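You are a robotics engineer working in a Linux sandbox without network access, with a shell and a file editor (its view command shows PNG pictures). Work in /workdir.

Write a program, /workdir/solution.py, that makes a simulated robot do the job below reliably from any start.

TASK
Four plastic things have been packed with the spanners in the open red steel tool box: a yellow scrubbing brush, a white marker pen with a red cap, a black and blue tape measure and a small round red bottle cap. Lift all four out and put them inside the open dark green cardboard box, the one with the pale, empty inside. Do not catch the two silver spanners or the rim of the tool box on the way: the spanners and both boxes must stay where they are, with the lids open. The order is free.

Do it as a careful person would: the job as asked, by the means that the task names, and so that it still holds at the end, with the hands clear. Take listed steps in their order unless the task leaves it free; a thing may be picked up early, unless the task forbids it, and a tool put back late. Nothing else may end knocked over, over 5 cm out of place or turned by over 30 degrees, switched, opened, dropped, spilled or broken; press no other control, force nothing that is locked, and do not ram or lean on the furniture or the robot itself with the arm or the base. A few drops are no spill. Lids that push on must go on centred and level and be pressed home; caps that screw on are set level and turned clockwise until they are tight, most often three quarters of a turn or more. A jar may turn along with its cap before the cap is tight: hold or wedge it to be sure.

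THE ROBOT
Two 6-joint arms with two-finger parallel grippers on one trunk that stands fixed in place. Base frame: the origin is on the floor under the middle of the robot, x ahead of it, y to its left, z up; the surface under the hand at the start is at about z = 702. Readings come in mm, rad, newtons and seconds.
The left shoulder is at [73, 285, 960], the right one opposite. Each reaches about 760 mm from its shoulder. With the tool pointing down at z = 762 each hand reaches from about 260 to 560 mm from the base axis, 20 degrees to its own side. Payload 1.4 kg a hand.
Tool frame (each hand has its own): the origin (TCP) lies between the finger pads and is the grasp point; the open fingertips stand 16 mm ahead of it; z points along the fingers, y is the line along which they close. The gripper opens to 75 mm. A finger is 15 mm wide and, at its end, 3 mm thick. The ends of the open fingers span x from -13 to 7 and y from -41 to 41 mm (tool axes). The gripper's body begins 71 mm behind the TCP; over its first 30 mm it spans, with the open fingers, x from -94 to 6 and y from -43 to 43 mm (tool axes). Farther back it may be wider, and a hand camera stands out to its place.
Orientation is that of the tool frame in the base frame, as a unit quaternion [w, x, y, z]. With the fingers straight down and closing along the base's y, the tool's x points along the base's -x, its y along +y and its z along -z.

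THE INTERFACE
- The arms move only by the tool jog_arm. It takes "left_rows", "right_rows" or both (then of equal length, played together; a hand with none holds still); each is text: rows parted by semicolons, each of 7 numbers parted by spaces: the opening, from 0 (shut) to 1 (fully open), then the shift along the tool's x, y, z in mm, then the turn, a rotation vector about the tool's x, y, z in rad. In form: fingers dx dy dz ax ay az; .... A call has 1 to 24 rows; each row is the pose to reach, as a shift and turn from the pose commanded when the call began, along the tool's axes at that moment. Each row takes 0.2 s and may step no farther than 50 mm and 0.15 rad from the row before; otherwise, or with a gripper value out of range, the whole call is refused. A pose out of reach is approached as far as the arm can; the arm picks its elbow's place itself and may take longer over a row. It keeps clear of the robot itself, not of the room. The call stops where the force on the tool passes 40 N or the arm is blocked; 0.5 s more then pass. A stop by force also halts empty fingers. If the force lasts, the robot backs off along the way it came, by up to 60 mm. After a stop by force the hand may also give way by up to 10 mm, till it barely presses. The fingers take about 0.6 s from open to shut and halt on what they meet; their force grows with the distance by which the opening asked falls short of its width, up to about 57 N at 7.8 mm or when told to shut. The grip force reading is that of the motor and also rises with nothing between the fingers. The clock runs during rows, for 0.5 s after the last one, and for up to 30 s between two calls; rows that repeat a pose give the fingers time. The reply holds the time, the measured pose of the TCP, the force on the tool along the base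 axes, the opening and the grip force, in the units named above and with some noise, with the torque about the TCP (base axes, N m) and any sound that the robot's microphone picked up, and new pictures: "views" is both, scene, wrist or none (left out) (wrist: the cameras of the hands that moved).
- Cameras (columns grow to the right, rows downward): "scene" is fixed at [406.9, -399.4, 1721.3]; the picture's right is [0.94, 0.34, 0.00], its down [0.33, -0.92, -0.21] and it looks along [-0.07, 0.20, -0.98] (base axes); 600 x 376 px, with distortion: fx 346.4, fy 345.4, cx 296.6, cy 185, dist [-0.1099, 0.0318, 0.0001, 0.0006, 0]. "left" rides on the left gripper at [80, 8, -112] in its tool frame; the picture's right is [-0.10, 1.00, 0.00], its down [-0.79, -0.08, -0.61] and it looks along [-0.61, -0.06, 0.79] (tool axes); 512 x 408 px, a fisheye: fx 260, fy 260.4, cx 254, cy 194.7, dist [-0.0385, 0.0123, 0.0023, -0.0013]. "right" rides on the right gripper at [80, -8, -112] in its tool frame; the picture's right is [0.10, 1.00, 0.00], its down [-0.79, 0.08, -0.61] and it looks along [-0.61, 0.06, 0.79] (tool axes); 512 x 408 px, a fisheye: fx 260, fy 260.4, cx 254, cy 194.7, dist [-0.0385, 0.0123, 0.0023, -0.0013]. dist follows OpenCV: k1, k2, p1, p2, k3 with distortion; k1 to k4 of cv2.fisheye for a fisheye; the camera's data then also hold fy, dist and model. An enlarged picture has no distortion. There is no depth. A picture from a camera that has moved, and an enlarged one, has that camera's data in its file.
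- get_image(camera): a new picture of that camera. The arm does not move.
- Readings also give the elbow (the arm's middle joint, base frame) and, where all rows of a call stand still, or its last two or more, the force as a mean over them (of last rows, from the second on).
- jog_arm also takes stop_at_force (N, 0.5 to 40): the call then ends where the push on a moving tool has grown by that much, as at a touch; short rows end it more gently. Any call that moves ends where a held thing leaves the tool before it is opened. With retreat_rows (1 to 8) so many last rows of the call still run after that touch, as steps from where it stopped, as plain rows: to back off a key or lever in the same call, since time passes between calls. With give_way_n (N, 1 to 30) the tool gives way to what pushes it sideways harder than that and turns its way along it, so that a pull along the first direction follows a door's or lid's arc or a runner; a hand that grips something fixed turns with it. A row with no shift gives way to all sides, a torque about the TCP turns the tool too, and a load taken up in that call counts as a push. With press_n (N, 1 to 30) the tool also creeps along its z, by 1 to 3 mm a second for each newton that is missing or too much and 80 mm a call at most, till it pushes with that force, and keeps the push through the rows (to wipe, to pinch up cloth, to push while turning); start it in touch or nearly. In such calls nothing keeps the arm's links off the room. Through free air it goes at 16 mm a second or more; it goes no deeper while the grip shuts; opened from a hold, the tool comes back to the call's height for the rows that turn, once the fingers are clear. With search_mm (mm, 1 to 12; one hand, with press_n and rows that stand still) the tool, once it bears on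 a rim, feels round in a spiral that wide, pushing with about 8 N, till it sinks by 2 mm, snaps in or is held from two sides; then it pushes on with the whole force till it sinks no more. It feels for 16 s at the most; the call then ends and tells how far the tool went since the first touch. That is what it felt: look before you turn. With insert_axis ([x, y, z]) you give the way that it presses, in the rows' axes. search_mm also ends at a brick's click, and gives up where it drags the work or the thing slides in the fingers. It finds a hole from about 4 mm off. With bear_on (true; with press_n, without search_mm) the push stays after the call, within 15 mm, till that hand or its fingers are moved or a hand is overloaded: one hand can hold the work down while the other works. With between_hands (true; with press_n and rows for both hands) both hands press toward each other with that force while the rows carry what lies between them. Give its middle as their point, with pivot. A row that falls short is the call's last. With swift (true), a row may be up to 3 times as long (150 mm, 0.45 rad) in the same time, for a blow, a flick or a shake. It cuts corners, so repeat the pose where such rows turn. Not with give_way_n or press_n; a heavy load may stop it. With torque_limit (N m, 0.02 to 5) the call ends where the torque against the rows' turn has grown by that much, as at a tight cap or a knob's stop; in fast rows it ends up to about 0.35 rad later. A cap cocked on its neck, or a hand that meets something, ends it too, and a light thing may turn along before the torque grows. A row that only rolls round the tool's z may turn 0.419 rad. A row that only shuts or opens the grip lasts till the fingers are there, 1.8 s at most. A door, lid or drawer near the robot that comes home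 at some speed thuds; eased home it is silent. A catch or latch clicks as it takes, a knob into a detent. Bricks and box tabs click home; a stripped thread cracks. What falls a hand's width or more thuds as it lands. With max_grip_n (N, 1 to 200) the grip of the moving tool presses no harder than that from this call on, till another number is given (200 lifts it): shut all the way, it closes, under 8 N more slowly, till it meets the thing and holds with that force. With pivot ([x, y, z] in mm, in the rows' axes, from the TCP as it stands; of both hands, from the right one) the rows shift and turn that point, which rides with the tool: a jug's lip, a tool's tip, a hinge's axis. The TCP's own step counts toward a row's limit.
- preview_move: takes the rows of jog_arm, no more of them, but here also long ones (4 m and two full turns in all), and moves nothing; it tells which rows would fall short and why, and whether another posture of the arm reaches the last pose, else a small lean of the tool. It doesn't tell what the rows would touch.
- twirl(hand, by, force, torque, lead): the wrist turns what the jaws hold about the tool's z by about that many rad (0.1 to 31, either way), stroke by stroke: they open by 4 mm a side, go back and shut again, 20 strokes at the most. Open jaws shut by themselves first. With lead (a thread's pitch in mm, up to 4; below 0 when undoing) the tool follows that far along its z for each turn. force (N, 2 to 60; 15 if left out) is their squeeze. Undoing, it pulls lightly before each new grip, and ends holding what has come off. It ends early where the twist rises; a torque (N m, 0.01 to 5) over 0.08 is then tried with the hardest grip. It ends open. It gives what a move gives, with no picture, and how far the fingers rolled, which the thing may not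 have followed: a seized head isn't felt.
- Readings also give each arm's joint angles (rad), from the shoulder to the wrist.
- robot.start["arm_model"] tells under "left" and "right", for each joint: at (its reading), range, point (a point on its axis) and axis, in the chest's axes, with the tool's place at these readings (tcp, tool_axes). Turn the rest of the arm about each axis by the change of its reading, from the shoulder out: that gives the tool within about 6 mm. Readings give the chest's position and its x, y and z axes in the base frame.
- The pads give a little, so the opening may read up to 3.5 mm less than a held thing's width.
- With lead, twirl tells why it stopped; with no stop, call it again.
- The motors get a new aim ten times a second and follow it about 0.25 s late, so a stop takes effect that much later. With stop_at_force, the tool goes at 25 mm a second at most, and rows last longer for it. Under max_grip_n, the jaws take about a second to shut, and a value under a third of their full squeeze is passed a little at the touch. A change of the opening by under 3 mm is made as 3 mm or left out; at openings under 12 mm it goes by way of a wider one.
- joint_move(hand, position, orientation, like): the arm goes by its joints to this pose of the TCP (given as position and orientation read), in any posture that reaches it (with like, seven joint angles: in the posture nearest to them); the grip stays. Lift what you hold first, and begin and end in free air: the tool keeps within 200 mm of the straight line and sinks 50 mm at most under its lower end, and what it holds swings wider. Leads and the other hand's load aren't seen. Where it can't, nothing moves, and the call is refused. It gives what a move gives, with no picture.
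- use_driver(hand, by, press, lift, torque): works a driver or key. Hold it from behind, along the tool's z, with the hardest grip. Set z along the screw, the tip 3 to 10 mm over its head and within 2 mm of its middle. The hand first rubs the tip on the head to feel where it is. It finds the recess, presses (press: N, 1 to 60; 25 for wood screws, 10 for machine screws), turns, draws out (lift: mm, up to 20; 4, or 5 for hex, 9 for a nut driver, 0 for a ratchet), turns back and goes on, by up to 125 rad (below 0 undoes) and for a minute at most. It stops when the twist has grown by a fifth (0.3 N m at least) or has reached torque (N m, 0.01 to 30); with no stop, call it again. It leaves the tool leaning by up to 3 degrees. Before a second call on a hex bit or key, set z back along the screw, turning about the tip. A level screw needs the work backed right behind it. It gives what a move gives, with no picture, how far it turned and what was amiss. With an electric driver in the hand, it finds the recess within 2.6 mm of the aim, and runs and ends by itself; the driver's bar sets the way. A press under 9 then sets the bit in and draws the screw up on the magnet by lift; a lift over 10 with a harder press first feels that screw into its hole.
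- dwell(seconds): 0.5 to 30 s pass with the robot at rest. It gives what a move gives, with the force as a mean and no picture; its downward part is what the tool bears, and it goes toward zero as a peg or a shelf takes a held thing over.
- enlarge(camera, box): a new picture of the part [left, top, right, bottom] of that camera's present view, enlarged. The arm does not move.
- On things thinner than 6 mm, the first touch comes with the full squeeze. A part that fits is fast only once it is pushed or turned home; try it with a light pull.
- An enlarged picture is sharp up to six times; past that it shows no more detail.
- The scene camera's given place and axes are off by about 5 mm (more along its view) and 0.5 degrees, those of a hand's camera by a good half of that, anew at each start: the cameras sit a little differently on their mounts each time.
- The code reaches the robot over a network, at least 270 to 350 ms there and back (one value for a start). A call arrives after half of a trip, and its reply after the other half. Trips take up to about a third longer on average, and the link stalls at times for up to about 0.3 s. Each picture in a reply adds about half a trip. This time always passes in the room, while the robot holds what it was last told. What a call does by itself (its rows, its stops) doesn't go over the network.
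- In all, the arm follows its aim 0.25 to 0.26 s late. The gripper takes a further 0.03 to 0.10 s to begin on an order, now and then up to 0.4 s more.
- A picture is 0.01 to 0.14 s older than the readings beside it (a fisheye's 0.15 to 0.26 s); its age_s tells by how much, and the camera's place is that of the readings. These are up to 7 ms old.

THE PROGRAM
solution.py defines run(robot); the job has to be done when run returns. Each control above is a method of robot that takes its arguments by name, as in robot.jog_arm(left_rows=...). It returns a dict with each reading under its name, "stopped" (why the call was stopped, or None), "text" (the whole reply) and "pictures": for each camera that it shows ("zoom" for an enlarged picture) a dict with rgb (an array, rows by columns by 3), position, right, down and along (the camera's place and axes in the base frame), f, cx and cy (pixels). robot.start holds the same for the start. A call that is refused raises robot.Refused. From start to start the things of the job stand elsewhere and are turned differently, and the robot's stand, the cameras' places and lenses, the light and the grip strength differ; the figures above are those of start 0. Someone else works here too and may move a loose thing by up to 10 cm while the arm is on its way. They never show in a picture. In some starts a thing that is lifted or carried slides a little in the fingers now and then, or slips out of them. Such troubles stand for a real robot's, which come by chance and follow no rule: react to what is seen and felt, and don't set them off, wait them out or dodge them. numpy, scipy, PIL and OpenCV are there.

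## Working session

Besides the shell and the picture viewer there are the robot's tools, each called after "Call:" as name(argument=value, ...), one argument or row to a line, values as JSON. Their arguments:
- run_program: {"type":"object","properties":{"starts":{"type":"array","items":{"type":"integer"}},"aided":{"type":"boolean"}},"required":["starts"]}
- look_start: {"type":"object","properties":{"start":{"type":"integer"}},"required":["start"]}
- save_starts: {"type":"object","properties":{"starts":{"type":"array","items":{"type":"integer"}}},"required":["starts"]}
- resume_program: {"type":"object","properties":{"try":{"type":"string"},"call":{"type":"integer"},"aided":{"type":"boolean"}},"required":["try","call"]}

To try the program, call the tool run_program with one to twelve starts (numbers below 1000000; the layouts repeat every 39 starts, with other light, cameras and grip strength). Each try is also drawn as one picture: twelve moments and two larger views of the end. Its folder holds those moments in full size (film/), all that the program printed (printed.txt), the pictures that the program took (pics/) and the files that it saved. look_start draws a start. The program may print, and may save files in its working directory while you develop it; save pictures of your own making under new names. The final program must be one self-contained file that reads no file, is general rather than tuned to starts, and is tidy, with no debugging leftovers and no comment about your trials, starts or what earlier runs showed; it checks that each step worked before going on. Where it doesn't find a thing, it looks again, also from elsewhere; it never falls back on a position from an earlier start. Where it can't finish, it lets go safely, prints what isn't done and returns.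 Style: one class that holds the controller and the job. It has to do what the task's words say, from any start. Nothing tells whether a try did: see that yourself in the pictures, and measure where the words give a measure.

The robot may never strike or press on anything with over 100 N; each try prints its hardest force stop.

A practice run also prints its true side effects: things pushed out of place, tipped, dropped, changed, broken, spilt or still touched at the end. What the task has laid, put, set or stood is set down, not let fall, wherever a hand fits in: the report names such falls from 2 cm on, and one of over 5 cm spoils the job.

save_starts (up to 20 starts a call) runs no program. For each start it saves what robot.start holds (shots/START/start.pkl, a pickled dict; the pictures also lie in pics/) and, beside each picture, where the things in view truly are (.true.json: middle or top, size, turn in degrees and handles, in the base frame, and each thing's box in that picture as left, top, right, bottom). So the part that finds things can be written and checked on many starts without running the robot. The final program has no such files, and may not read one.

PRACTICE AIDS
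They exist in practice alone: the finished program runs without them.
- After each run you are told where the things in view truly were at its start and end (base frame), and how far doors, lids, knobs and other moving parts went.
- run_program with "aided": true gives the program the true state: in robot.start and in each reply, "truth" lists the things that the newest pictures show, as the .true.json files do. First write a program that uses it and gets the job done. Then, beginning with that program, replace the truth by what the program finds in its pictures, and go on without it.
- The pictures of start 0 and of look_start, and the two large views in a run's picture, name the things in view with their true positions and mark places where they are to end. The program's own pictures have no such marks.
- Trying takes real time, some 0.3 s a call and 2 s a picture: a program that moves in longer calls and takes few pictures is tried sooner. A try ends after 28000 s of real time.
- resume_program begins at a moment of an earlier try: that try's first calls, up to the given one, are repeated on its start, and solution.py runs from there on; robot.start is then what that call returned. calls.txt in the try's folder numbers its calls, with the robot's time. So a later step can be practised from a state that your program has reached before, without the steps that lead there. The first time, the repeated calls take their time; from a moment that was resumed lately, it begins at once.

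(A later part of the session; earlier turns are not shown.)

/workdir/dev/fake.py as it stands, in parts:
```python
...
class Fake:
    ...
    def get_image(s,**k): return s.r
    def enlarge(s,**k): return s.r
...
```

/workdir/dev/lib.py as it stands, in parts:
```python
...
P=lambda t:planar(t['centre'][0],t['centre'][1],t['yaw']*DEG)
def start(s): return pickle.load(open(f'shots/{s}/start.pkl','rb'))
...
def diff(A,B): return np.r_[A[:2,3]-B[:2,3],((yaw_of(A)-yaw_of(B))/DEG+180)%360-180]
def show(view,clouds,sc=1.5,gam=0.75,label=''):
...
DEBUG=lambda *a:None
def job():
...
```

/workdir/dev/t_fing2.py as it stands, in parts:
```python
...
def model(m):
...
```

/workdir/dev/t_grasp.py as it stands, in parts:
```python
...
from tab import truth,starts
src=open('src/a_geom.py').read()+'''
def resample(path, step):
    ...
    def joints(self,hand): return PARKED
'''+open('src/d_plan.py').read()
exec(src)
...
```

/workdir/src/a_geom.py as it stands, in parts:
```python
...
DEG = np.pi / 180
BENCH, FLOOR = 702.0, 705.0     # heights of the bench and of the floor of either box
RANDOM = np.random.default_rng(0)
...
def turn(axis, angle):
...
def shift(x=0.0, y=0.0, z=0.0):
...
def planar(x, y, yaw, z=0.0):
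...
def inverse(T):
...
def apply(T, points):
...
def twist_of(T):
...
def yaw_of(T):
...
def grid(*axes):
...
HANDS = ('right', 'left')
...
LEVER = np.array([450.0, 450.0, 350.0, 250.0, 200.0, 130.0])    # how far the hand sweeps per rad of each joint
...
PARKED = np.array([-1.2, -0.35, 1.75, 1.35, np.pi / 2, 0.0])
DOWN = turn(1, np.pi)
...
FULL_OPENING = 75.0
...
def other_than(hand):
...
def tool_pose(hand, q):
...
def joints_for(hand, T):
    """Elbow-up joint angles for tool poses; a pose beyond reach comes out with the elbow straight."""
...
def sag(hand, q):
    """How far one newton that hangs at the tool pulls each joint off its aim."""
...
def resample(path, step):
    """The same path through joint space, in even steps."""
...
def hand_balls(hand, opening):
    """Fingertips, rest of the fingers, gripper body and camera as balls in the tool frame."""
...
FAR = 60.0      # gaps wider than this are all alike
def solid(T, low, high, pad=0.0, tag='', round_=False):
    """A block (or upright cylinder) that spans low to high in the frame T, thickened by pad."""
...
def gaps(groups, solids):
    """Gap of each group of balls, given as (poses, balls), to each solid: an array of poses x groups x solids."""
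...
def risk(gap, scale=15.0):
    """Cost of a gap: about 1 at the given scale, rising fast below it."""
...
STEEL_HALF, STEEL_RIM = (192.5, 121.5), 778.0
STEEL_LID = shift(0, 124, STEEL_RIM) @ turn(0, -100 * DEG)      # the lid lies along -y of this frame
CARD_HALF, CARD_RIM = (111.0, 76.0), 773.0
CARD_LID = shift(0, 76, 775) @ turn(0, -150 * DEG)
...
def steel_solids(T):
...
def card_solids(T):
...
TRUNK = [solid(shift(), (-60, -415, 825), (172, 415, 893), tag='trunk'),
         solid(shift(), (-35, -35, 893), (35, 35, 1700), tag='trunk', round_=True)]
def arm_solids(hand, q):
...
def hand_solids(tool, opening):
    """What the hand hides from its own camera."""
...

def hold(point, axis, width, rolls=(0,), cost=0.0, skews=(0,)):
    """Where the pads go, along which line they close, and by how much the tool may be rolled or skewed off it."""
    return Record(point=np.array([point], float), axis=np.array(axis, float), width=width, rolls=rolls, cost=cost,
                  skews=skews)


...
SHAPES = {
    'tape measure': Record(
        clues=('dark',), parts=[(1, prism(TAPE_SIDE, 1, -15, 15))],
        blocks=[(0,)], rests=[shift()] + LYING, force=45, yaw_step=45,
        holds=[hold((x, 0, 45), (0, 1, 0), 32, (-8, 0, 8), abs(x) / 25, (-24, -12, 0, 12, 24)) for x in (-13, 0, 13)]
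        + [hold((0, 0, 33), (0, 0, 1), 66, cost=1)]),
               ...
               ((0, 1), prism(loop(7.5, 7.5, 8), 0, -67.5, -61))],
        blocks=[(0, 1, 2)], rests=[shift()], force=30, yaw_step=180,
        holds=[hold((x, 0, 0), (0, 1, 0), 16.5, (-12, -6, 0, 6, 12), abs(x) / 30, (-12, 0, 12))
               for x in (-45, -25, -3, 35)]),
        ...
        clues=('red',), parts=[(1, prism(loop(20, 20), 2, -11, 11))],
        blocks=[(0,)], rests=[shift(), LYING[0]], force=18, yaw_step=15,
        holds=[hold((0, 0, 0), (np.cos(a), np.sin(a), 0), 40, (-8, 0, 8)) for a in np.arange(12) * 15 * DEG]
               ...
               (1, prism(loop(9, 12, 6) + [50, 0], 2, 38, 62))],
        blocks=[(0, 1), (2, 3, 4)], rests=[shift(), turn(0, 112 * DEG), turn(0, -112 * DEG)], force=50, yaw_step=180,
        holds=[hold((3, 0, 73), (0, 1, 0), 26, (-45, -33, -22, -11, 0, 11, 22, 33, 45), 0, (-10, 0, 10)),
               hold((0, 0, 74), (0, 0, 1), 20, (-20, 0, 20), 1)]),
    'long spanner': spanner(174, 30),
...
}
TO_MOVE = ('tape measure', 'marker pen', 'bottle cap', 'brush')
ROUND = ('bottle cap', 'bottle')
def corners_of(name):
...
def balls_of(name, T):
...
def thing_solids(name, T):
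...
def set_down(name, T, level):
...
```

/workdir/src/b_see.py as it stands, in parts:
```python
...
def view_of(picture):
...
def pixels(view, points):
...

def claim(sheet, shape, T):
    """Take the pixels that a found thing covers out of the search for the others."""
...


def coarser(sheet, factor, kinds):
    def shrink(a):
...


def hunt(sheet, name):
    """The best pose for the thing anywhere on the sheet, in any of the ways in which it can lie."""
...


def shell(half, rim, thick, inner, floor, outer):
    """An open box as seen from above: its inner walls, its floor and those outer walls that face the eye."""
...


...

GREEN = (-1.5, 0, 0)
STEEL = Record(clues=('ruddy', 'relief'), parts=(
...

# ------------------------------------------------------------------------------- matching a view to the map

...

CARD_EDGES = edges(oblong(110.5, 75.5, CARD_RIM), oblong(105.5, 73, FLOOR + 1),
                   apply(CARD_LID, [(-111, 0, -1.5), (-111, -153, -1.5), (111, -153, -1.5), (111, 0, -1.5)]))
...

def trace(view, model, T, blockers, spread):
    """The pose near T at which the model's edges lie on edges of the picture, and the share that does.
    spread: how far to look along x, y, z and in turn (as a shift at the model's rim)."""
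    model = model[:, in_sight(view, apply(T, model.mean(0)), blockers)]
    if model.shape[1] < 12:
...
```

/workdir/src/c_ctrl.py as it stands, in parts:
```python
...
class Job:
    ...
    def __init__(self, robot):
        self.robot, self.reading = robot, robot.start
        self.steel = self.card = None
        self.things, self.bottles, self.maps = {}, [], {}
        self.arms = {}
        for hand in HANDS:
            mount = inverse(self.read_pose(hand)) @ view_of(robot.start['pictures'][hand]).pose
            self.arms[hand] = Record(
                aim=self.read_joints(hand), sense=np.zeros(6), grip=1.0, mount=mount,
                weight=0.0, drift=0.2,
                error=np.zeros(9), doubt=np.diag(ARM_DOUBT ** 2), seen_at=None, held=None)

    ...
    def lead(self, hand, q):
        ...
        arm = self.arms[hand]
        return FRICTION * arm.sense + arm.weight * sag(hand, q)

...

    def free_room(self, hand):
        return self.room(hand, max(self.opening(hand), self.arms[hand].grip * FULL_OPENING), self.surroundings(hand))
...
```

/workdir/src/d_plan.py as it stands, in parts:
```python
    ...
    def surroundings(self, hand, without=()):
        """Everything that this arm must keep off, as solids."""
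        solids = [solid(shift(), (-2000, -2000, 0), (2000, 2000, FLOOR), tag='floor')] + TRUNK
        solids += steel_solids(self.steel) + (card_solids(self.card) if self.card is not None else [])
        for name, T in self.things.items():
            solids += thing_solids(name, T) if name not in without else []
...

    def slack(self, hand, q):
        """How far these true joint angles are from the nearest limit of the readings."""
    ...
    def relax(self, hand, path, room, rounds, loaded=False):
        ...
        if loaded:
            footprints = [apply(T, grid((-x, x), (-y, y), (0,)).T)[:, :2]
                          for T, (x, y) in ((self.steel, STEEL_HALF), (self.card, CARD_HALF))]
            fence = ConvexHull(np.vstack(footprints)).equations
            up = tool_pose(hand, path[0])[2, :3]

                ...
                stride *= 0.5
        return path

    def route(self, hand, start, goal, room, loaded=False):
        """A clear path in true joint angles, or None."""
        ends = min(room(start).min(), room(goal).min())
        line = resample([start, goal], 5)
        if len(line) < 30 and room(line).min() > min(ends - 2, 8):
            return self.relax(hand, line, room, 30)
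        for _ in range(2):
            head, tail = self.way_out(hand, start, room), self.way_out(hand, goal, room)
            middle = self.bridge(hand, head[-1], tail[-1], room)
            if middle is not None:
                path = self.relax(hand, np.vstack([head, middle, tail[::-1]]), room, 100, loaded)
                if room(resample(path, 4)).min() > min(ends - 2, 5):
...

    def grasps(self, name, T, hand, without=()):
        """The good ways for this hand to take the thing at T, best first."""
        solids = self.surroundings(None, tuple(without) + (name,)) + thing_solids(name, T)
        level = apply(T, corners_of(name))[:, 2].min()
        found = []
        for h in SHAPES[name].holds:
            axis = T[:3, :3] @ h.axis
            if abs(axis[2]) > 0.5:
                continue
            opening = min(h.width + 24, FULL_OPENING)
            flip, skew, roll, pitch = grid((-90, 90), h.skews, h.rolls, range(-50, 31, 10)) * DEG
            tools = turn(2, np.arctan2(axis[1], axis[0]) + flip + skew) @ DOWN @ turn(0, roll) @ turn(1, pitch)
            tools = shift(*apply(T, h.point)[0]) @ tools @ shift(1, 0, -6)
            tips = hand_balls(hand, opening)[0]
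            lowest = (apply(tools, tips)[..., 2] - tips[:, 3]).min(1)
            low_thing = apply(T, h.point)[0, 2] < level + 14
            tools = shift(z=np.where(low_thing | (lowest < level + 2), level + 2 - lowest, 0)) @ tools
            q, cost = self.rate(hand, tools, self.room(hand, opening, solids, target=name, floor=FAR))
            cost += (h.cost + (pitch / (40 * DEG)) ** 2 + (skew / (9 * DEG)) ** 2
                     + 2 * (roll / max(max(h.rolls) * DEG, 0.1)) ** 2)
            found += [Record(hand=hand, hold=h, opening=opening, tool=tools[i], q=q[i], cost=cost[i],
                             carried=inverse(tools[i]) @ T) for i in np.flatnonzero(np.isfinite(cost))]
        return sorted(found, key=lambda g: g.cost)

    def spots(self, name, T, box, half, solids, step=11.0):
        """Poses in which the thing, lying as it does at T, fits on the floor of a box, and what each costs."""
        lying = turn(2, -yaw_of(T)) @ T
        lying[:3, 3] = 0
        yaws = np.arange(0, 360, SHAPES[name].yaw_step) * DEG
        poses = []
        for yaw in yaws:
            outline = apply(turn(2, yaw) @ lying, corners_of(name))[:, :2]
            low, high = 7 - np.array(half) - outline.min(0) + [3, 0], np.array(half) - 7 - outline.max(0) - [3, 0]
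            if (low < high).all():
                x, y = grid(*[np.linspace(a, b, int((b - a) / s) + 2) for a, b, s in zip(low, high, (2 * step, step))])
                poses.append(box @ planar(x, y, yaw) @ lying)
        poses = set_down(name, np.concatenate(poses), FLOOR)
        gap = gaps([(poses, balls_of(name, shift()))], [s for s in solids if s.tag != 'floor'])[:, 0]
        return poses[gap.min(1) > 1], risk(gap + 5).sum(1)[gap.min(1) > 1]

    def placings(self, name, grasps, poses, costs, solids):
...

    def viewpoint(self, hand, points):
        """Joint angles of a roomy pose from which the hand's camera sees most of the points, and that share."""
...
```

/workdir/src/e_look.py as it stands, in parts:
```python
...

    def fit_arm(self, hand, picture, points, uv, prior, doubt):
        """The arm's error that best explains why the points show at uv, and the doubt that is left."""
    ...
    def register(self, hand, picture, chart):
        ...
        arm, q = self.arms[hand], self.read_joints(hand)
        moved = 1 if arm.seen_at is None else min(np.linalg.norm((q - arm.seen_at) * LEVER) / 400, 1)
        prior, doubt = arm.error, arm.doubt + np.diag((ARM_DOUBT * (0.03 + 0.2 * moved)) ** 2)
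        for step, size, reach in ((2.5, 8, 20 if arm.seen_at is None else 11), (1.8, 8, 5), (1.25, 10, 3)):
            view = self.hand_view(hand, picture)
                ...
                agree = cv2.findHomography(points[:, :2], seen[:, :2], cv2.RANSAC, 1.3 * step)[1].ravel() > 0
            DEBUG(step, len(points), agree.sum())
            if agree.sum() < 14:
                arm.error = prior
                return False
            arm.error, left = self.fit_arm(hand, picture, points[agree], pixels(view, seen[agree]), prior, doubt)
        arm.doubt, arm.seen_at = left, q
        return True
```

View /workdir/v/a.png

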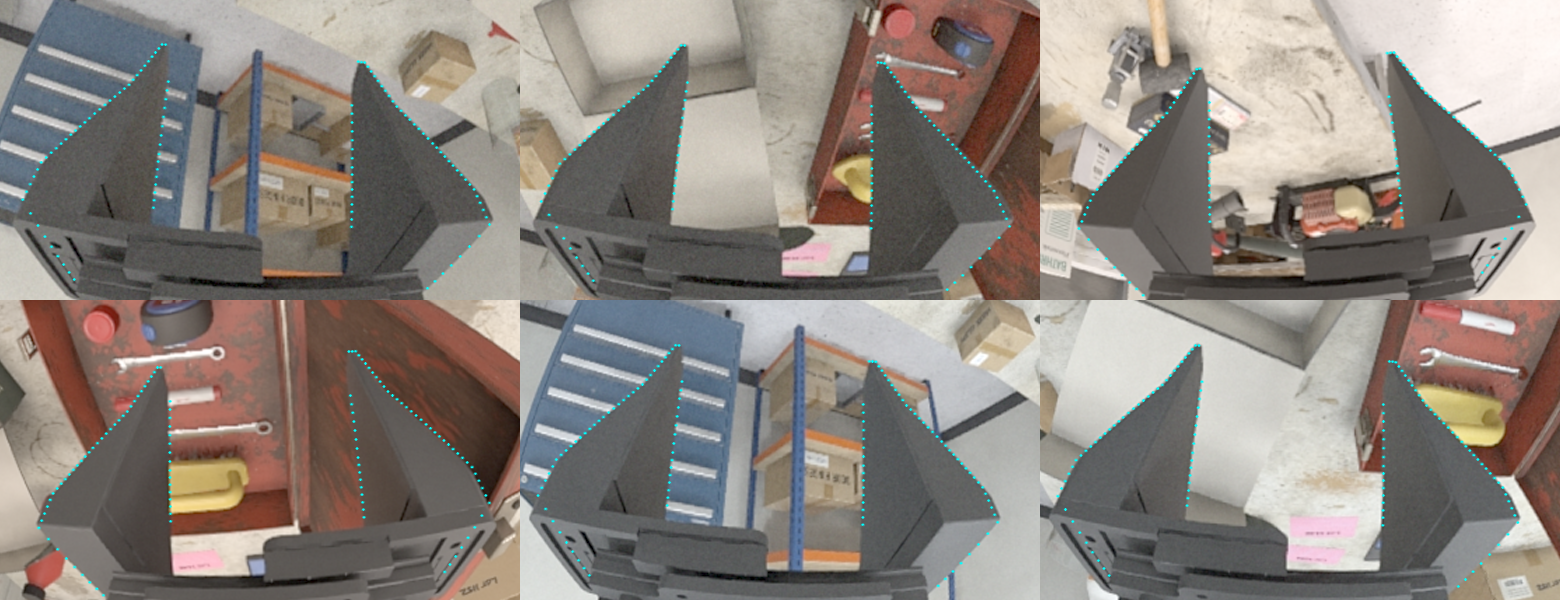

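```bash
cd /workdir; python - <<'E'
p='src/b_see.py';s=open(p).read()
# claim is replaced by blockers; hunt works on a sheet at the thing's mid height
a=s.index('def claim(');b=s.index('def coarser(');s=s[:a]+s[b:]
a=s.index('def hunt(');b=s.index('def shell(')
s=s[:a]+'''def hunt(sheet, name, level):
    """Where the thing lies on that level, in any of the ways in which it can lie; None if it doesn't show."""
    shape, found = SHAPES[name], [(0, 0, None)]
    rough = coarser(sheet, max(int(3.5 / sheet.step), 1), shape.clues)
    around = shift(*np.ptp(corners_of(name), axis=0)[:2, None] * [[0.5, -0.5, 0, 0], [0, 0, 0.6, -0.6]])
    for i, rest in enumerate(shape.rests):
        rest = set_down(name, rest, level - sheet.frame[2, 3])
        guesses = search(rough, shape, rest, 360 if name in ROUND and not i else 15, max(sheet.eye[2] / 4, 70), 150)
        if len(guesses):
            T, value = slide(sheet, shape, slide(sheet, shape, sheet.frame, 3, guesses, rest)[0], 2)
            shown, agreed = judge(sheet, shape, T)
            beside = scorer(sheet, shape)(planar(*T[:2, 3], yaw_of(T)) @ around @ inverse(planar(*T[:2, 3], yaw_of(T))) @ T)
            if agreed > 0.35 and shown * agreed > 0.33 and beside.max() < 0.7 * value:
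                found.append((value * (0.85 if i else 1), i, T))
    return max(found)[2]


def recheck(view, name, T, blockers):
    """The thing's pose T as the view bears it out or puts it right; None if the thing is plainly not there."""
    shape, corners = SHAPES[name], apply(T, corners_of(name))
    middle = (corners.min(0) + corners.max(0)) / 2
    sheet = sheet_of(view, shift(*middle), np.ptp(corners[:, :2], axis=0) / 2 + 60, 1.0, blockers)
    shown, before = judge(sheet, shape, T)
    if shown < 0.35 or sheet.eye[2] < 30:
        return T
    fitted = slide(sheet, shape, T, 3)[0]
    agreed = judge(sheet, shape, fitted)[1]
    DEBUG('recheck', name, shown, before, agreed, (fitted - T)[:2, 3])
    if max(agreed, before) < 0.12:
        return None
    return fitted if agreed > before + 0.12 else T


'''+s[b:]
a=s.index("GREEN = (");b=s.index("# ------------------------------------------------------------------------------- matching a view")
boxes=s[a:b];s=s[:a].rstrip('\n')+'\n\n\n'+s[b:]
a=s.index("CARD_EDGES = ");b=s.index("def trace(");s=s[:a]+s[b:]
s=s.replace("in_sight(view, apply(T, model.mean(0)), blockers)","in_sight(view, apply(T, model.mean(0) * [0.96, 0.96, 1]), blockers)")
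s+='''

FINGER_LINES = ([(6, 37.5, 16), (6, 40.3, 16), (6, 43.1, 0), (6, 45.5, -12), (6, 53.2, -30), (6, 61.2, -49.5),
                 (6, 61.2, -62.5), (-40, 61.2, -62.5)], [(-37.9, 37.5, -32), (-25.3, 37.5, -12), (-8.6, 37.5, 12)])
FINGER_EDGES = edges(*[np.array(line) * [1, side, 1] for line in FINGER_LINES for side in (-1, 1)], gap=3)
GREEN = (-1.5, 0, 0)

# Each box: tones to find it by, edges to fit it by, and how coarse and how wide the search for it is
BOXES = {
    'steel': Record(
        half=STEEL_HALF, solids=steel_solids, clues=('ruddy', 'relief'), coarse=4, reach=520,
        parts=(shell(STEEL_HALF, STEEL_RIM, (2, 2), (1, -1), (1, 0), (1, -1))
               + strip((1, -1), STEEL_LID, (-194, -247, 0), (194, -2, 26))
               + strip((-1, 3), shift(), (-185, 122.5, 777), (185, 125.5, 779))),
        edges=edges(oblong(191.5, 120.5, STEEL_RIM), oblong(190, 119, FLOOR + 1), gap=8),
        frame=block(shift(), (-215, -145, BENCH), (215, 145, STEEL_RIM))),
    'card': Record(
        half=CARD_HALF, solids=card_solids, clues=('relief', 'plain', 'crease'), coarse=2, reach=330,
        parts=(shell(CARD_HALF, CARD_RIM, (4, 1.5), (-0.7, 0.1, 0), (0, 0.2, 0), GREEN)
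               + [part for low, high in (((-111, -76), (111, -75)), ((-111, 75), (111, 76)),
                                         ((-111, -76), (-109, 76)), ((109, -76), (111, 76)))
                  for part in strip((-0.7, 0, -2), shift(), (*low, CARD_RIM - 1), (*high, CARD_RIM))]
               + face(CARD_LID @ turn(1, np.pi), (0.7, 0.2, 0), GREEN, (-111, 111), (-153, -1))
               + face(CARD_LID @ shift(y=-153) @ turn(0, np.pi / 2), GREEN, (0, 0, 0), (-145, 145), (-64, 0))),
        edges=edges(oblong(110.5, 75.5, CARD_RIM), oblong(105.5, 73, FLOOR + 1),
                    apply(CARD_LID, [(-111, 0, -1.5), (-111, -153, -1.5), (111, -153, -1.5), (111, 0, -1.5)])),
        frame=block(shift(), (-150, -115, BENCH), (150, 220, CARD_RIM))),
}


def bench_sheet(scene, blockers, level=CARD_RIM):
    """All of the bench that the arms can reach."""
    return sheet_of(scene, shift(560, -80, level), (460, 690), 3.0, blockers)


def find_box(sheet, box):
    rest = shift(z=-sheet.frame[2, 3])
    guesses = search(coarser(sheet, box.coarse, box.clues), box, rest, 8, 230, box.reach)
    return slide(sheet, box, sheet.frame, 5, guesses, rest)[0] if len(guesses) else None
'''
open(p,'w').write(s)

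p='src/a_geom.py';s=open(p).read()
s=s.replace("TO_MOVE = ('tape measure', 'marker pen', 'bottle cap', 'brush')","""TO_MOVE = ('marker pen', 'tape measure', 'bottle cap', 'brush')     # the tall brush would bar the way if it came sooner
TO_FIND = ('brush', 'tape measure', 'marker pen', 'bottle cap', 'long spanner', 'short spanner')""")
s=s.replace('''def hold(point, axis, width, rolls=(0,), cost=0.0, skews=(0,)):
    """Where the pads go, along which line they close, and by how much the tool may be rolled or skewed off it."""
    return Record(point=np.array([point], float), axis=np.array(axis, float), width=width, rolls=rolls, cost=cost,
                  skews=skews)''','''def hold(point, axis, width, rolls=(0,), cost=0.0, skews=(0,), flat=True):
    """Where the pads go, along which line they close, and by how much the tool may be rolled or skewed off it."""
    return Record(point=np.array([point], float), axis=np.array(axis, float), width=width, rolls=rolls, cost=cost,
                  skews=skews, flat=flat)''')
s=s.replace("abs(x) / 30, (-12, 0, 12))","abs(x) / 30, (-12, 0, 12), False)")
s=s.replace("0, (-10, 0, 10)),\n               hold((0, 0, 74), (0, 0, 1), 20, (-20, 0, 20), 1)]","0, (-10, 0, 10), False),\n               hold((0, 0, 74), (0, 0, 1), 20, (-20, 0, 20), 1, flat=False)]")
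s=s.replace("force=45,","force=45, weight=1.5,").replace("force=30,","force=30, weight=0.2,").replace("force=18,","force=18, weight=0.1,").replace("force=50,","force=50, weight=1.0,")
open(p,'w').write(s)

p='src/c_ctrl.py';s=open(p).read()
s=s.replace("""        self.steel = self.card = None
        self.things, self.bottles, self.maps = {}, [], {}
        self.arms = {}
""","""        self.boxes, self.things, self.charts, self.arms = {}, {}, {}, {}
        self.bottles, self.first_scene = [], None
        self.failures = dict.fromkeys(TO_MOVE, 0)
""")
s=s.replace("""aim=self.read_joints(hand), sense=np.zeros(6), grip=1.0, mount=mount,
                weight=0.0, drift=0.2,
                error""","""aim=self.read_joints(hand), sense=np.zeros(6), grip=1.0, mount=mount, drift=0.2,
                error""")
s=s.replace("return FRICTION * arm.sense + arm.weight * sag(hand, q)","return FRICTION * arm.sense + (SHAPES[arm.held.name].weight * sag(hand, q) if arm.held else 0)")
a=s.index("    def free_room(")
s=s[:a]+'''    def go(self, hand, q, target=None, look=False):
        room = self.room_now(hand, target)
        self.follow(hand, self.route(hand, self.joints(hand), q, room), room, look=look)

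    def approach(self, hand, path, room, look):
        """Follow the path, with a few stops on its last stretch. At each, look(picture) tells the goal anew."""
        for distance in (170, 90, 35):
            path = resample(path, 3)
            steps = np.linalg.norm(np.diff(tool_pose(hand, path)[:, :3, 3], axis=0), axis=1)
            stop, tight = np.searchsorted(np.cumsum(steps), steps.sum() - np.array([distance, 90]))
            if distance > 90 and (stop == 0 or room(path[stop:tight + 1]).min() > 18):
                continue
            self.follow(hand, path[:stop + 2], room, look=True)
            goal, room = look(self.reading['pictures'][hand])
            path = self.bend(hand, path[stop + 1:], goal, room)
        return path, room

    def park(self, hand, target=None):
        if np.abs(self.read_joints(hand) - PARKED).max() > 0.25:
            self.go(hand, PARKED, target)
'''
open(p,'w').write(s)

p='src/d_plan.py';s=open(p).read()
s=s.replace("""        solids = [solid(shift(), (-2000, -2000, 0), (2000, 2000, FLOOR), tag='floor')] + TRUNK
        solids += steel_solids(self.steel) + (card_solids(self.card) if self.card is not None else [])
""","""        level = FLOOR if len(self.boxes) == 2 else 910      # keep high until the bench has been mapped
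        solids = [solid(shift(), (-2000, -2000, 0), (2000, 2000, level), tag='floor')] + TRUNK
        for name, T in self.boxes.items():
            solids += BOXES[name].solids(T)
""")
s=s.replace("""    def slack(self""","""    def room_now(self, hand, target=None):
        \"\"\"The room for the hand as it is, with what it holds.\"\"\"
        arm = self.arms[hand]
        if arm.held:
            return self.room(hand, arm.held.hold.width, self.surroundings(hand), balls_of(arm.held.name, arm.held.carried))
        return self.room(hand, arm.grip * FULL_OPENING, self.surroundings(hand), target=target)

    def slack(self""")
s=s.replace("""            footprints = [apply(T, grid((-x, x), (-y, y), (0,)).T)[:, :2]
                          for T, (x, y) in ((self.steel, STEEL_HALF), (self.card, CARD_HALF))]
            fence = ConvexHull(np.vstack(footprints)).equations
""","""            fence = ConvexHull(np.vstack([self.footprints(), tool_pose(hand, path[0])[:2, 3]])).equations
""")
s=s.replace('''"""A clear path in true joint angles, or None."""''','''"""A clear path in true joint angles."""''')
s=s.replace("""                    return path
        return None
""","""                    return path
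        raise RuntimeError(f'no clear path for the {hand} arm')

    def bend(self, hand, path, goal, room):
        \"\"\"The path, changed to end at a new goal.\"\"\"
        bent = resample(path + np.linspace(0, 1, len(path))[:, None] * (goal - path[-1]), 3)
        if np.abs((goal - path[-1]) * LEVER).max() < 1:
            return bent
        bent = self.relax(hand, bent, room, 20)
        if room(resample(bent, 4)).min() > min(room(goal).min() - 2, room(bent[0]).min() - 2, 5):
            return bent
        return self.route(hand, bent[0], goal, room)
""")
a=s.index("    def grasps(");b=s.index("    def viewpoint(")
s=s[:a]+'''    def grasps(self, name, T, hand, without=()):
        """The good ways for this hand to take the thing at T, best first."""
        solids = self.surroundings(None, (*without, name)) + thing_solids(name, T)
        level = apply(T, corners_of(name))[:, 2].min()
        found = []
        for h in SHAPES[name].holds:
            axis, point = T[:3, :3] @ h.axis, apply(T, h.point)[0]
            if abs(axis[2]) > 0.5:
                continue
            opening = min(h.width + 24, FULL_OPENING)
            flip, skew, roll, pitch = grid((-90, 90), h.skews, h.rolls, range(-50, 31, 10)) * DEG
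            tools, squared = (shift(*point) @ turn(2, np.arctan2(axis[1], axis[0]) + flip + a) @ DOWN @ turn(0, b)
                              @ turn(1, pitch) @ shift(1, 0, -6) for a, b in ((skew, roll), (0, roll * (not h.flat))))
            tips = hand_balls(hand, opening)[0]
            rise = level + 1.5 - (apply(tools, tips)[..., 2] - tips[:, 3]).min(1)
            rise = shift(z=rise if point[2] < level + 14 else np.maximum(rise, 0))
            tools, carried = rise @ tools, inverse(rise @ squared) @ T      # the pads square the thing as they shut
            q, cost = self.rate(hand, tools, self.room(hand, opening, solids, target=name, floor=FAR))
            cost += (h.cost + (pitch / (40 * DEG)) ** 2 + (skew / (9 * DEG)) ** 2
                     + 2 * (roll / max(max(h.rolls) * DEG, 0.1)) ** 2)
            found += [Record(name=name, hand=hand, hold=h, opening=opening, tool=tools[i], q=q[i], cost=cost[i],
                             carried=carried[i], origin=T) for i in np.flatnonzero(np.isfinite(cost))]
        return sorted(found, key=lambda g: g.cost)

    def choice_of_grasps(self, name, without=()):
        """For each hand a few good grasps that differ."""
        choice = []
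        for hand in HANDS:
            kept = []
            for g in self.grasps(name, self.things[name], hand, without):
                apart = [np.abs(twist_of(inverse(k.carried) @ g.carried) / [18, 18, 18, 0.3, 0.3, 0.3]).max() for k in kept]
                if len(kept) < 5 and min(apart, default=2) > 1:
                    g.cost += self.arms[hand].seen_at is None
                    kept.append(g)
            choice += kept
        return sorted(choice, key=lambda g: g.cost)

    def spots(self, name, T, box, solids, count=300):
        """Poses in which the thing, lying as it does at T, fits on the floor of a box, and what each costs."""
        lying, half = turn(2, -yaw_of(T)) @ T, np.array(BOXES[box].half) - [10, 7]
        lying[:3, 3] = 0
        poses = []
        for yaw in np.arange(0, 360, SHAPES[name].yaw_step) * DEG:
            outline = apply(turn(2, yaw) @ lying, corners_of(name))[:, :2]
            low, high = -half - outline.min(0), half - outline.max(0)
            x, y = grid(*[np.linspace(a, b, int((b - a) / step) + 2) for a, b, step in zip(low, high, (18, 7))])
            poses.append(self.boxes[box] @ planar(x, y, yaw) @ lying)
        poses = set_down(name, np.concatenate(poses), FLOOR)
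        gap = gaps([(poses, balls_of(name, shift()))], [s for s in solids if s.tag != 'floor'])[:, 0]
        free = RANDOM.permutation(np.flatnonzero(gap.min(1) > 1))[:count]
        return poses[free], risk(gap[free] + 5).sum(1)

    def placings(self, grasps, poses, costs, solids, leans=(0, -10, 10)):
        """For each pose of the thing, the cheapest of the grasps that can set it down there."""
        best, lowest = {}, np.full(len(poses), np.inf)
        for g, lean in product(grasps, leans):
            extra = g.cost + abs(lean) / 5
            todo = np.flatnonzero(lowest > costs + extra + 1)
            if len(todo):
                things = set_down(g.name, poses[todo] @ inverse(g.carried) @ turn(1, lean * DEG) @ g.carried, FLOOR)
                tools = things @ inverse(g.carried)
                q, cost = self.rate(g.hand, tools, self.room(g.hand, g.hold.width + 12, solids, floor=FAR))
                cost += costs[todo] + extra + 0.15 * np.abs(q - g.q).max(1)
                for k in np.flatnonzero(cost < lowest[todo]):
                    best[todo[k]] = Record(grasp=g, thing=poses[todo[k]], tool=tools[k], q=q[k], cost=cost[k])
                    lowest[todo[k]] = cost[k]
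        return sorted(best.values(), key=lambda p: p.cost)

    def options(self, name, box, without=()):
        """Ways to move the thing into a box, best first."""
        solids = self.surroundings(None, (*without, name))
        poses, costs = self.spots(name, self.things[name], box, solids)
        return self.placings(self.choice_of_grasps(name, without), poses, costs, solids)

    def leave_room(self, options, later):
        """The option that is cheapest once the things that come later have been fitted in as well."""
        names, lists = [options[0].grasp.name], [options]
        for name in later:
            ways = self.options(name, 'card', names) if name in self.things else []
            if not ways:        # its grasp is not known yet, so only its own room counts
                poses, costs = self.spots(name, shift(), 'card', self.surroundings(None, (*names, name)))
                ways = [Record(thing=T, cost=cost, grasp=None) for T, cost in zip(poses, costs)]
            if ways:
                names, lists = names + [name], lists + [ways]

        def hindrance(first, second):
            ways = lists[second]
            solids = [s for way in lists[first] for s in thing_solids(names[first], way.thing)]
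            groups = [(np.array([way.thing for way in ways]), balls_of(names[second], shift()) - [0, 0, 0, 5])]
            if ways[0].grasp:
                tools, grasp = np.array([way.tool for way in ways]), ways[0].grasp
                groups += [(tools, balls) for balls in hand_balls(grasp.hand, grasp.hold.width + 12)[:3]]
            return risk(gaps(groups, solids).reshape(len(ways), len(groups), len(lists[first]), -1).min((1, 3))).T

        order = sorted(range(len(names)), key=lambda i: len(lists[i]))
        picks, costs = np.zeros((1, 0), int), np.zeros(1)
        for n, i in enumerate(order):
            total = costs[:, None] + [way.cost for way in lists[i]]
            for column, j in enumerate(order[:n]):
                total += (hindrance(j, i) if j < i else hindrance(i, j).T)[picks[:, column]]
            rows, new = np.unravel_index(np.argsort(total, axis=None)[:6000], total.shape)
            picks, costs = np.c_[picks[rows], new], total[rows, new]
        DEBUG('pack', [(names[i][:4], round(lists[i][k].cost, 1)) for i, k in zip(order, picks[0])], costs[0])
        return options[picks[0, order.index(0)]]

'''+s[b:]
open(p,'w').write(s)
E
cat >> src/e_look.py <<'E'

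    def watch_box(self, hand, picture):
        """Put the arm's error right by the edges of the green box."""
        arm, q, T = self.arms[hand], self.read_joints(hand), self.boxes['card']
        view, box = self.hand_view(hand, picture), BOXES['card']
        seen, share = trace(view, box.edges, T, self.blockers(hand), (14, 14, 10, 8))
        points = box.edges[0, ::6]
        DEBUG('box', (seen - T)[:3, 3], share)
        if share < 0.7 or np.linalg.norm(apply(seen, points) - apply(T, points), axis=1).max() > 28:
            return False
        points = points[framed(view, pixels(view, apply(seen, points)))]
        arm.error, arm.doubt = self.fit_arm(hand, picture, apply(T, points), pixels(view, apply(seen, points)),
                                            arm.error, self.doubt_now(hand))
        arm.seen_at = q
        return True

    def watch_things(self, hand, picture):
        """Check the things that the hand sees against where they are believed to be."""
        view = self.hand_view(hand, picture)
        for name, T in list(self.things.items()):
            seen = recheck(view, name, T, self.blockers(hand, (name,)))
            if seen is None or np.linalg.norm((seen - T)[:2, 3]) > 15:
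                del self.things[name]
                raise RuntimeError(f'the {name} is not where it was')
            self.things[name] = seen

    def watch_load(self, hand, picture):
        """See how the thing sits between the pads now: it may have slid or turned."""
        held, tool = self.arms[hand].held, self.tool(hand)
        facing = tool @ shift(z=20) @ turn(1, np.pi - 0.5)
        sheet = sheet_of(self.hand_view(hand, picture), facing, (130, 110), 1.5, hand_solids(tool, self.opening(hand)))
        score = scorer(sheet, SHAPES[held.name])
        spread = np.array([4, 4, 8 * DEG, 2 * DEG if held.hold.flat else 6 * DEG])

        def carried(p):
            return shift(p[..., 0], 0, p[..., 1]) @ turn(1, p[..., 2]) @ turn(0, p[..., 3]) @ held.carried

        def value(p):
            return score(tool @ carried(p)) / scale - 0.004 * ((p / spread) ** 2).sum(1)

        scale = max(np.maximum(clue(sheet, SHAPES[held.name].clues[-1]), 0).sum() * sheet.step ** 2, 500)
        best, top = climb(value, np.zeros(4), spread, 10, 48)
        DEBUG('load', best / [1, 1, DEG, DEG], value(np.zeros((1, 4)))[0], top)
        if top > value(np.zeros((1, 4)))[0] + 0.06:
            held.carried = carried(best)

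    # ------------------------------------------------------------------------------------- mapping the bench

    def picture(self, camera):
        self.reading = self.robot.get_image(camera=camera)
        return self.reading['pictures'][camera]

    def zoom(self, points):
        """An enlarged view of the scene round these points."""
        scene = view_of(self.robot.start['pictures']['scene'])
        uv, size = pixels(scene, points), np.array(scene.rgb.shape[1::-1])
        uv = uv[(uv > -99).all(1)]
        box = np.r_[np.clip(uv.min(0), 0, size - 40), np.clip(uv.max(0) + 1, 40, size)]
        return view_of(self.robot.enlarge(camera='scene', box=[int(v) for v in box])['pictures']['zoom'])

    def robot_solids(self):
        return TRUNK + [s for hand in HANDS for s in arm_solids(hand, self.joints(hand))]

    def footprints(self):
        return np.vstack([apply(T, oblong(*BOXES[name].half, 0))[:, :2] for name, T in self.boxes.items()])

    def place_of(self, T):
        for name, box in self.boxes.items():
            if (np.abs((inverse(box) @ T)[:2, 3]) < BOXES[name].half).all():
                return name
        return 'bench'

    def set_out(self):
        """Find the tool box, whose lid stands high; park the arms; fit each hand's camera to its fingers."""
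        scene = view_of(self.robot.start['pictures']['scene'])
        steel = find_box(bench_sheet(scene, self.robot_solids()), BOXES['steel'])
        if steel is not None:
            self.boxes['steel'] = steel
        for hand in HANDS:
            self.park(hand)
            view = view_of(self.picture(hand))
            view.pose = self.arms[hand].mount
            fingers, share = trace(view, FINGER_EDGES, shift(), [], (6, 6, 6, 0.3))
            DEBUG('fingers', fingers[:3, 3], share)
            if share > 0.6 and np.abs(fingers[:3, 3]).max() < 12:
                self.arms[hand].mount = inverse(fingers) @ view.pose

    def map_box(self, name, scene):
        """Fit the box where it was last seen, or else search the whole bench for it."""
        box, old = BOXES[name], self.boxes.get(name)
        others = [s for other, T in self.boxes.items() if other != name for s in BOXES[other].solids(T)]
        for attempt in range(name not in self.charts, 3):
            T = find_box(bench_sheet(scene, self.robot_solids()), box) if attempt else old
            if T is None:
                continue
            view = self.zoom(apply(T, box.frame))
            blockers, guess = self.robot_solids() + others, T
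            for spread in (12, 5):
                T, share = trace(view, box.edges, T, blockers + box.solids(T @ shift(z=-3)), (spread, spread, 0, spread))
            DEBUG('map', name, attempt, T[:2, 3], yaw_of(T) / DEG, share)
            if share > 0.72 and (attempt or np.abs(apply(T, box.frame) - apply(guess, box.frame)).max() < 8):
                break
        else:
            raise RuntimeError(f'the {name} box is not to be seen')
        if attempt:
            for thing, pose in self.things.items():
                if self.place_of(pose) == name:
                    self.things[thing] = T @ inverse(old) @ pose
        self.boxes[name] = T
        self.charts[name] = Record(view=view, frame=T @ shift(z=FLOOR), half=box.half, suspect=None)

    def map_bench(self, scene):
        """Chart the bench round the boxes. A stray thing can only be where it has changed, or out of sight."""
        low, high = self.footprints().min(0) - 170, self.footprints().max(0) + 170
        frame, half = shift(*(low + high) / 2, BENCH), (high - low) / 2
        before, now = (sheet_of(view, frame, half, 4.0, self.surroundings(None)[1:]) for view in (self.first_scene, scene))
        change = blur(np.abs(np.log((now.rgb + 10) / (before.rgb + 10))).max(-1), 1) > 0.2
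        self.charts['bench'] = Record(view=self.zoom(apply(frame, oblong(*half, 0))), frame=frame, half=half,
                                      suspect=cv2.dilate(np.float32(change | (now.seen == 0)), np.ones((9, 9))))

    def find_bottles(self, scene):
        """Tall bottles beside the boxes, which the arms must keep off."""
        self.bottles = []
        while len(self.bottles) < 3:
            sheet = bench_sheet(scene, self.robot_solids() + self.surroundings(None)[1:] + [
                solid(self.boxes['steel'], (-200, -125, BENCH), (200, 170, 800))], 800.0)
            T = hunt(sheet, 'bottle', BENCH)
            if T is None:
                break
            self.bottles.append(T)

    def seek(self, place, view, blockers):
        """Hunt in this view of a place for the things that are missing."""
        chart = self.charts[place]
        for name in TO_FIND:
            if name not in self.things and (name in TO_MOVE or place == 'steel'):
                frame = chart.frame @ shift(z=np.ptp(corners_of(name)[:, 2]) / 2)
                known = [s for other, T in self.things.items() for s in thing_solids(other, T)]
                sheet = sheet_of(view, frame, chart.half, 1.0 if place in BOXES else 2.0, blockers + known)
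                if chart.suspect is not None:
                    sheet.seen *= cv2.resize(chart.suspect, sheet.seen.shape[::-1])
                T = hunt(sheet, name, chart.frame[2, 3])
                if T is not None and self.place_of(T) == place:
                    self.things[name] = T
                    DEBUG('found', name, place, T[:3, 3], yaw_of(T) / DEG, T[2, 2])
        chart.blockers = self.robot_solids() + self.surroundings(None)[1:]

    def missing(self):
        return [name for name in TO_MOVE if name not in self.things]

    def survey(self):
        """Park the arms and find out where everything is now."""
        for hand in HANDS:
            self.park(hand)
        scene = view_of(self.picture('scene'))
        for name in ('card', 'steel'):
            self.map_box(name, scene)
        if self.first_scene is None:
            self.first_scene = scene
            self.find_bottles(scene)
        self.charts.pop('bench', None)
        if any(self.place_of(T) == 'bench' for T in self.things.values()):
            self.map_bench(scene)
        for name, T in list(self.things.items()):
            blockers = self.robot_solids() + self.surroundings(None, (name,))[1:]
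            self.things[name] = recheck(self.charts[self.place_of(T)].view, name, T, blockers)
            if self.things[name] is None:
                del self.things[name]
        fixtures = self.robot_solids() + self.surroundings(None, TO_FIND)[1:]
        for place in ('steel', 'card', 'bench'):
            if place == 'bench' and place not in self.charts and self.missing() and scene is not self.first_scene:
                self.map_bench(scene)
            if place in self.charts:
                self.seek(place, self.charts[place].view, fixtures)
        for place in self.charts:
            self.look_round(place)

    def floor_points(self, place):
        chart = self.charts[place]
        return apply(chart.frame, grid(*[np.arange(20 - h, h - 19, 15) for h in chart.half], (10,)).T)

    def look_round(self, place):
        """Look for missing things with a hand's camera, in the parts of a place that the scene camera can't see."""
        chart, points = self.charts[place], self.floor_points(place)
        if place == 'bench':
            points = points[[self.place_of(shift(*point)) == place for point in points]]
        points = points[~in_sight(chart.view, points, chart.blockers)]
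        for _ in range(3):
            if not self.missing() or len(points) < 3:
                return
            hand, q, share = max(((hand, *self.viewpoint(hand, points)) for hand in HANDS), key=lambda v: v[2])
            if not share:
                return
            self.get_bearings(hand)
            self.park(other_than(hand))
            self.go(hand, q, look=True)
            picture = self.reading['pictures'][hand]
            if self.watch_box(hand, picture) if place == 'card' else self.register(hand, picture, chart):
                view = self.hand_view(hand, picture)
                self.seek(place, view, self.blockers(hand, TO_FIND))
                points = points[~in_sight(view, points, self.blockers(hand))]

    def get_bearings(self, hand):
        """Before an arm first works close to things, learn its error from a roomy look into the tool box."""
        chart, points = self.charts['steel'], self.floor_points('steel')
        for _ in range(3):
            if self.arms[hand].seen_at is not None:
                return
            self.park(other_than(hand))
            q = self.viewpoint(hand, points[in_sight(chart.view, points, chart.blockers)])[0]
            if q is not None:
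                self.go(hand, q, look=True)
                self.register(hand, self.reading['pictures'][hand], chart)
        if self.arms[hand].seen_at is None:
            raise RuntimeError(f'the {hand} hand does not see where it is')
E
python - <<'E'
p='/workdir/src/e_look.py';s=open(p).read()
s=s.replace('''        moved = 1 if arm.seen_at is None else min(np.linalg.norm((q - arm.seen_at) * LEVER) / 400, 1)
        prior, doubt = arm.error, arm.doubt + np.diag((ARM_DOUBT * (0.03 + 0.2 * moved)) ** 2)
''','''        prior, doubt = arm.error, self.doubt_now(hand)
''')
s=s.replace('''    def fit_arm(''','''    def doubt_now(self, hand):
        """The covariance of the arm's error, which grows with the change of posture since the last look."""
        arm = self.arms[hand]
        moved = 0 if arm.seen_at is None else np.linalg.norm((self.read_joints(hand) - arm.seen_at) * LEVER)
        return arm.doubt + np.diag((ARM_DOUBT * (0.03 + min(moved / 1600, 0.25))) ** 2)

    def fit_arm(''')
s=s.replace("            DEBUG(step, len(points), agree.sum())\n","")
s=s.replace("""                arm.error = prior
                return False""","""                arm.error = prior
                DEBUG('register failed', step, len(points), agree.sum())
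                return False""")
s=s.replace("        arm.doubt, arm.seen_at = left, q\n","        arm.doubt, arm.seen_at = left, q\n        DEBUG('register', agree.sum(), (self.tool(hand) - self.tool(hand, prior))[:3, 3])\n")
open(p,'w').write(s)
E
cat > src/f_act.py <<'E'

    # ------------------------------------------------------------------------------------- taking and putting

    def holds(self, hand):
        held = self.arms[hand].held
        return held is not None and 0.55 * held.hold.width < self.opening(hand) < held.hold.width + 7

    def reach_for(self, name, hand, tool, path):
        """Bring the hand to the tool pose, which is meant for the thing where it is believed to be now."""
        chart = self.charts[self.place_of(self.things[name])]
        relative, sights = inverse(self.things[name]) @ tool, []

        def look(picture):
            sights.append(self.register(hand, picture, chart))
            if sights[-1]:
                self.watch_things(hand, picture)
            elif not any(sights) and len(sights) > 1:
                raise RuntimeError(f'the {hand} hand does not see where it is')
            now = self.things[name]
            if name in ROUND and now[2, 2] > 0.9:
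                now = shift(*(now - tool @ inverse(relative))[:3, 3]) @ tool @ inverse(relative)
            q, room = joints_for(hand, now @ relative), self.room_now(hand, name)
            if room(q).min() < 2:
                raise RuntimeError(f'there is no room at the {name}')
            return q, room

        path, room = self.approach(hand, path, self.room_now(hand, name), look)
        self.follow(hand, path, room, speed=12)
        self.settle(hand, path[-1])

    def take(self, grasp, path):
        hand, name = grasp.hand, grasp.name
        self.reach_for(name, hand, grasp.tool, path)
        self.set_grip(hand, 0, max_grip_n=SHAPES[name].force)
        self.arms[hand].held = grasp
        grasp.origin = self.things.pop(name)
        DEBUG('grip', name, self.opening(hand))
        if not self.holds(hand):
            self.let_go(hand, grasp.origin)
            raise RuntimeError(f'the {hand} hand did not get hold of the {name}')

    def put(self, hand, thing, path):
        """Carry what the hand holds along the path and set it down at the pose thing."""
        held, place = self.arms[hand].held, self.place_of(thing)

        def look(picture):
            if not self.holds(hand):
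                raise RuntimeError(f'the {held.name} has slipped out of the hand')
            if place != 'card':
                self.register(hand, picture, self.charts[place])
            elif not self.watch_box(hand, picture):
                raise RuntimeError('the green box is not where it was')
            self.watch_load(hand, picture)
            ways = self.placings([held], thing[None], np.zeros(1), self.surroundings(hand), (0, -7, 7, -15, 15, -25, 25))
            if not ways:
                raise RuntimeError(f'there is no room to set the {held.name} down')
            return ways[0].q, self.room_now(hand)

        path, room = self.approach(hand, path, self.room_now(hand), look)
        goal = tool_pose(hand, path[-1])
        path = resample(path, 2)
        above = path[:max((tool_pose(hand, path)[:, 2, 3] > goal[2, 3] + 7).sum(), 2)]
        self.follow(hand, above, room, speed=12)
        self.settle(hand, above[-1], 2.5)
        self.follow(hand, [above[-1], joints_for(hand, shift(z=-2) @ goal)], speed=6)
        if not self.holds(hand):
            raise RuntimeError(f'the {held.name} has slipped out of the hand')
        self.let_go(hand, thing)

    def let_go(self, hand, thing):
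        """Open the fingers, with the thing at that pose, and take the hand away."""
        arm = self.arms[hand]
        held, arm.held = arm.held, None
        self.things[held.name] = thing
        self.set_grip(hand, max(held.hold.width, self.opening(hand)) + 12)
        self.park(hand, held.name)

    def move(self, way):
        """Take a thing and set it down elsewhere. Both paths are planned first, so as not to linger with it."""
        grasp, hand = way.grasp, way.grasp.hand
        self.get_bearings(hand)
        self.park(other_than(hand))
        self.set_grip(hand, grasp.opening)
        load = balls_of(grasp.name, grasp.carried)
        room = self.room(hand, grasp.hold.width, self.surroundings(hand, (grasp.name,)), load)
        carry = self.route(hand, grasp.q, way.q, room, loaded=True)
        self.take(grasp, self.route(hand, self.joints(hand), grasp.q, self.room_now(hand, grasp.name)))
        fade = np.clip(1 - np.arange(len(carry)) / 8, 0, 1)[:, None]
        self.put(hand, way.thing, carry + fade * (self.joints(hand) - carry[0]))

    def free_hands(self):
        """After a mishap: set down again, where it was taken, what a hand still holds."""
        for hand, arm in self.arms.items():
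            if self.holds(hand):
                room = self.room_now(hand)
                goal = joints_for(hand, arm.held.origin @ inverse(arm.held.carried))
                self.put(hand, arm.held.origin, self.route(hand, self.joints(hand), goal, room, loaded=True))
            arm.held = None

    # ----------------------------------------------------------------------------------------------- the job

    def left_over(self):
        return [name for name in TO_MOVE if name not in self.things or self.place_of(self.things[name]) != 'card']

    def advance(self):
        """Take the next step toward getting one more thing into the green box."""
        todo = sorted(self.left_over(), key=lambda name: self.failures[name] // 3)
        for name in todo:
            if name not in self.things:
                continue
            self.failures[name] += 1
            options = self.options(name, 'card')
            if options:
                way = self.leave_room(options, [other for other in todo if other != name])
                DEBUG('move', name, way.grasp.hand, way.grasp.cost, way.cost)
                return self.move(way)
        raise RuntimeError('no way is open to ' + ', '.join(todo))

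    def run(self):
        self.set_out()
        for _ in range(9):
            try:
                self.free_hands()
                self.survey()
                if not self.left_over():
                    break
                self.advance()
            except (RuntimeError, self.robot.Refused) as trouble:
                print('Taking stock anew:', trouble)
        print('Not in the green box: ' + ', '.join(self.left_over()) if self.left_over() else 'All four are in the green box.')


def run(robot):
    Job(robot).run()
E
cat > dev/t_plan.py <<'E'
from lib import *
import lib; lib.job(); from lib import *
from fake import Fake
def setup(s):
    F=Fake(s);J=Job(F);T=truth(s)
    J.boxes={'steel':P(T['red tool box']),'card':P(T['green brake pad box'])}
    rel={'bottle cap':(-120,-70),'tape measure':(-121,20),'short spanner':(-60,-10),'marker pen':(-10,-20),'long spanner':(55,17),'brush':(110,-17)}
    J.things={k:set_down(k,J.boxes['steel']@planar(*v,-np.pi/2),FLOOR) for k,v in rel.items()}
    J.bottles=[set_down('bottle',P(T['fuel bottle cap']),BENCH)] if 'fuel bottle cap' in T else []
    for h in HANDS:
        Tl=tool_pose(h,PARKED);F.r[h+'_position']=list(Tl[:3,3]);F.r[h+'_orientation']=list(np.roll(Rotation.from_matrix(Tl[:3,:3]).as_quat(),1));F.cmd[h]=Tl;J.arms[h].aim=PARKED.copy()
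    J.reading=F.r
    return J
if __name__=='__main__':
  for s in list(map(int,sys.argv[1:])) or starts:
    if s==9: continue
    J=setup(s);t=time.time();r='';todo=list(TO_MOVE)
    for name in TO_MOVE:
        todo.remove(name);o=J.options(name,'card')
        if not o: r+=f' | {name[:4]} none'; del J.things[name]; continue
        w=J.leave_room(o,todo);g=w.grasp;J.arms[g.hand].seen_at=g.q;rel=inverse(J.boxes['card'])@w.thing
        r+=f' | {name[:4]} {g.hand[0]} {g.cost:.0f}+{w.cost-g.cost:.0f} ({rel[0,3]:.0f},{rel[1,3]:.0f})';J.things[name]=w.thing
    print(s,r,f'{time.time()-t:.0f}s',flush=True)
E
python dev/t_plan.py 0 1 2 3
```

```text
0  | mark r 3+3 (-17,20) | tape r 1+7 (-65,20) | bott r 7+5 (32,-23) | brus r 2+9 (6,-24) 5s
1  | mark r 3+3 (17,20) | tape r 1+5 (-49,20) | bott r 5+9 (32,-36) | brus r 1+8 (6,-38) 6s
2  | mark r 6+2 (-17,-27) | tape r 2+5 (-49,-27) | bott r 12+6 (16,30) | brus r 4+7 (-7,31) 4s
3  | mark r 3+5 (0,27) | tape r 1+6 (-49,27) | bott r 5+7 (-16,-36) | brus r 1+8 (7,-38) 5s
```

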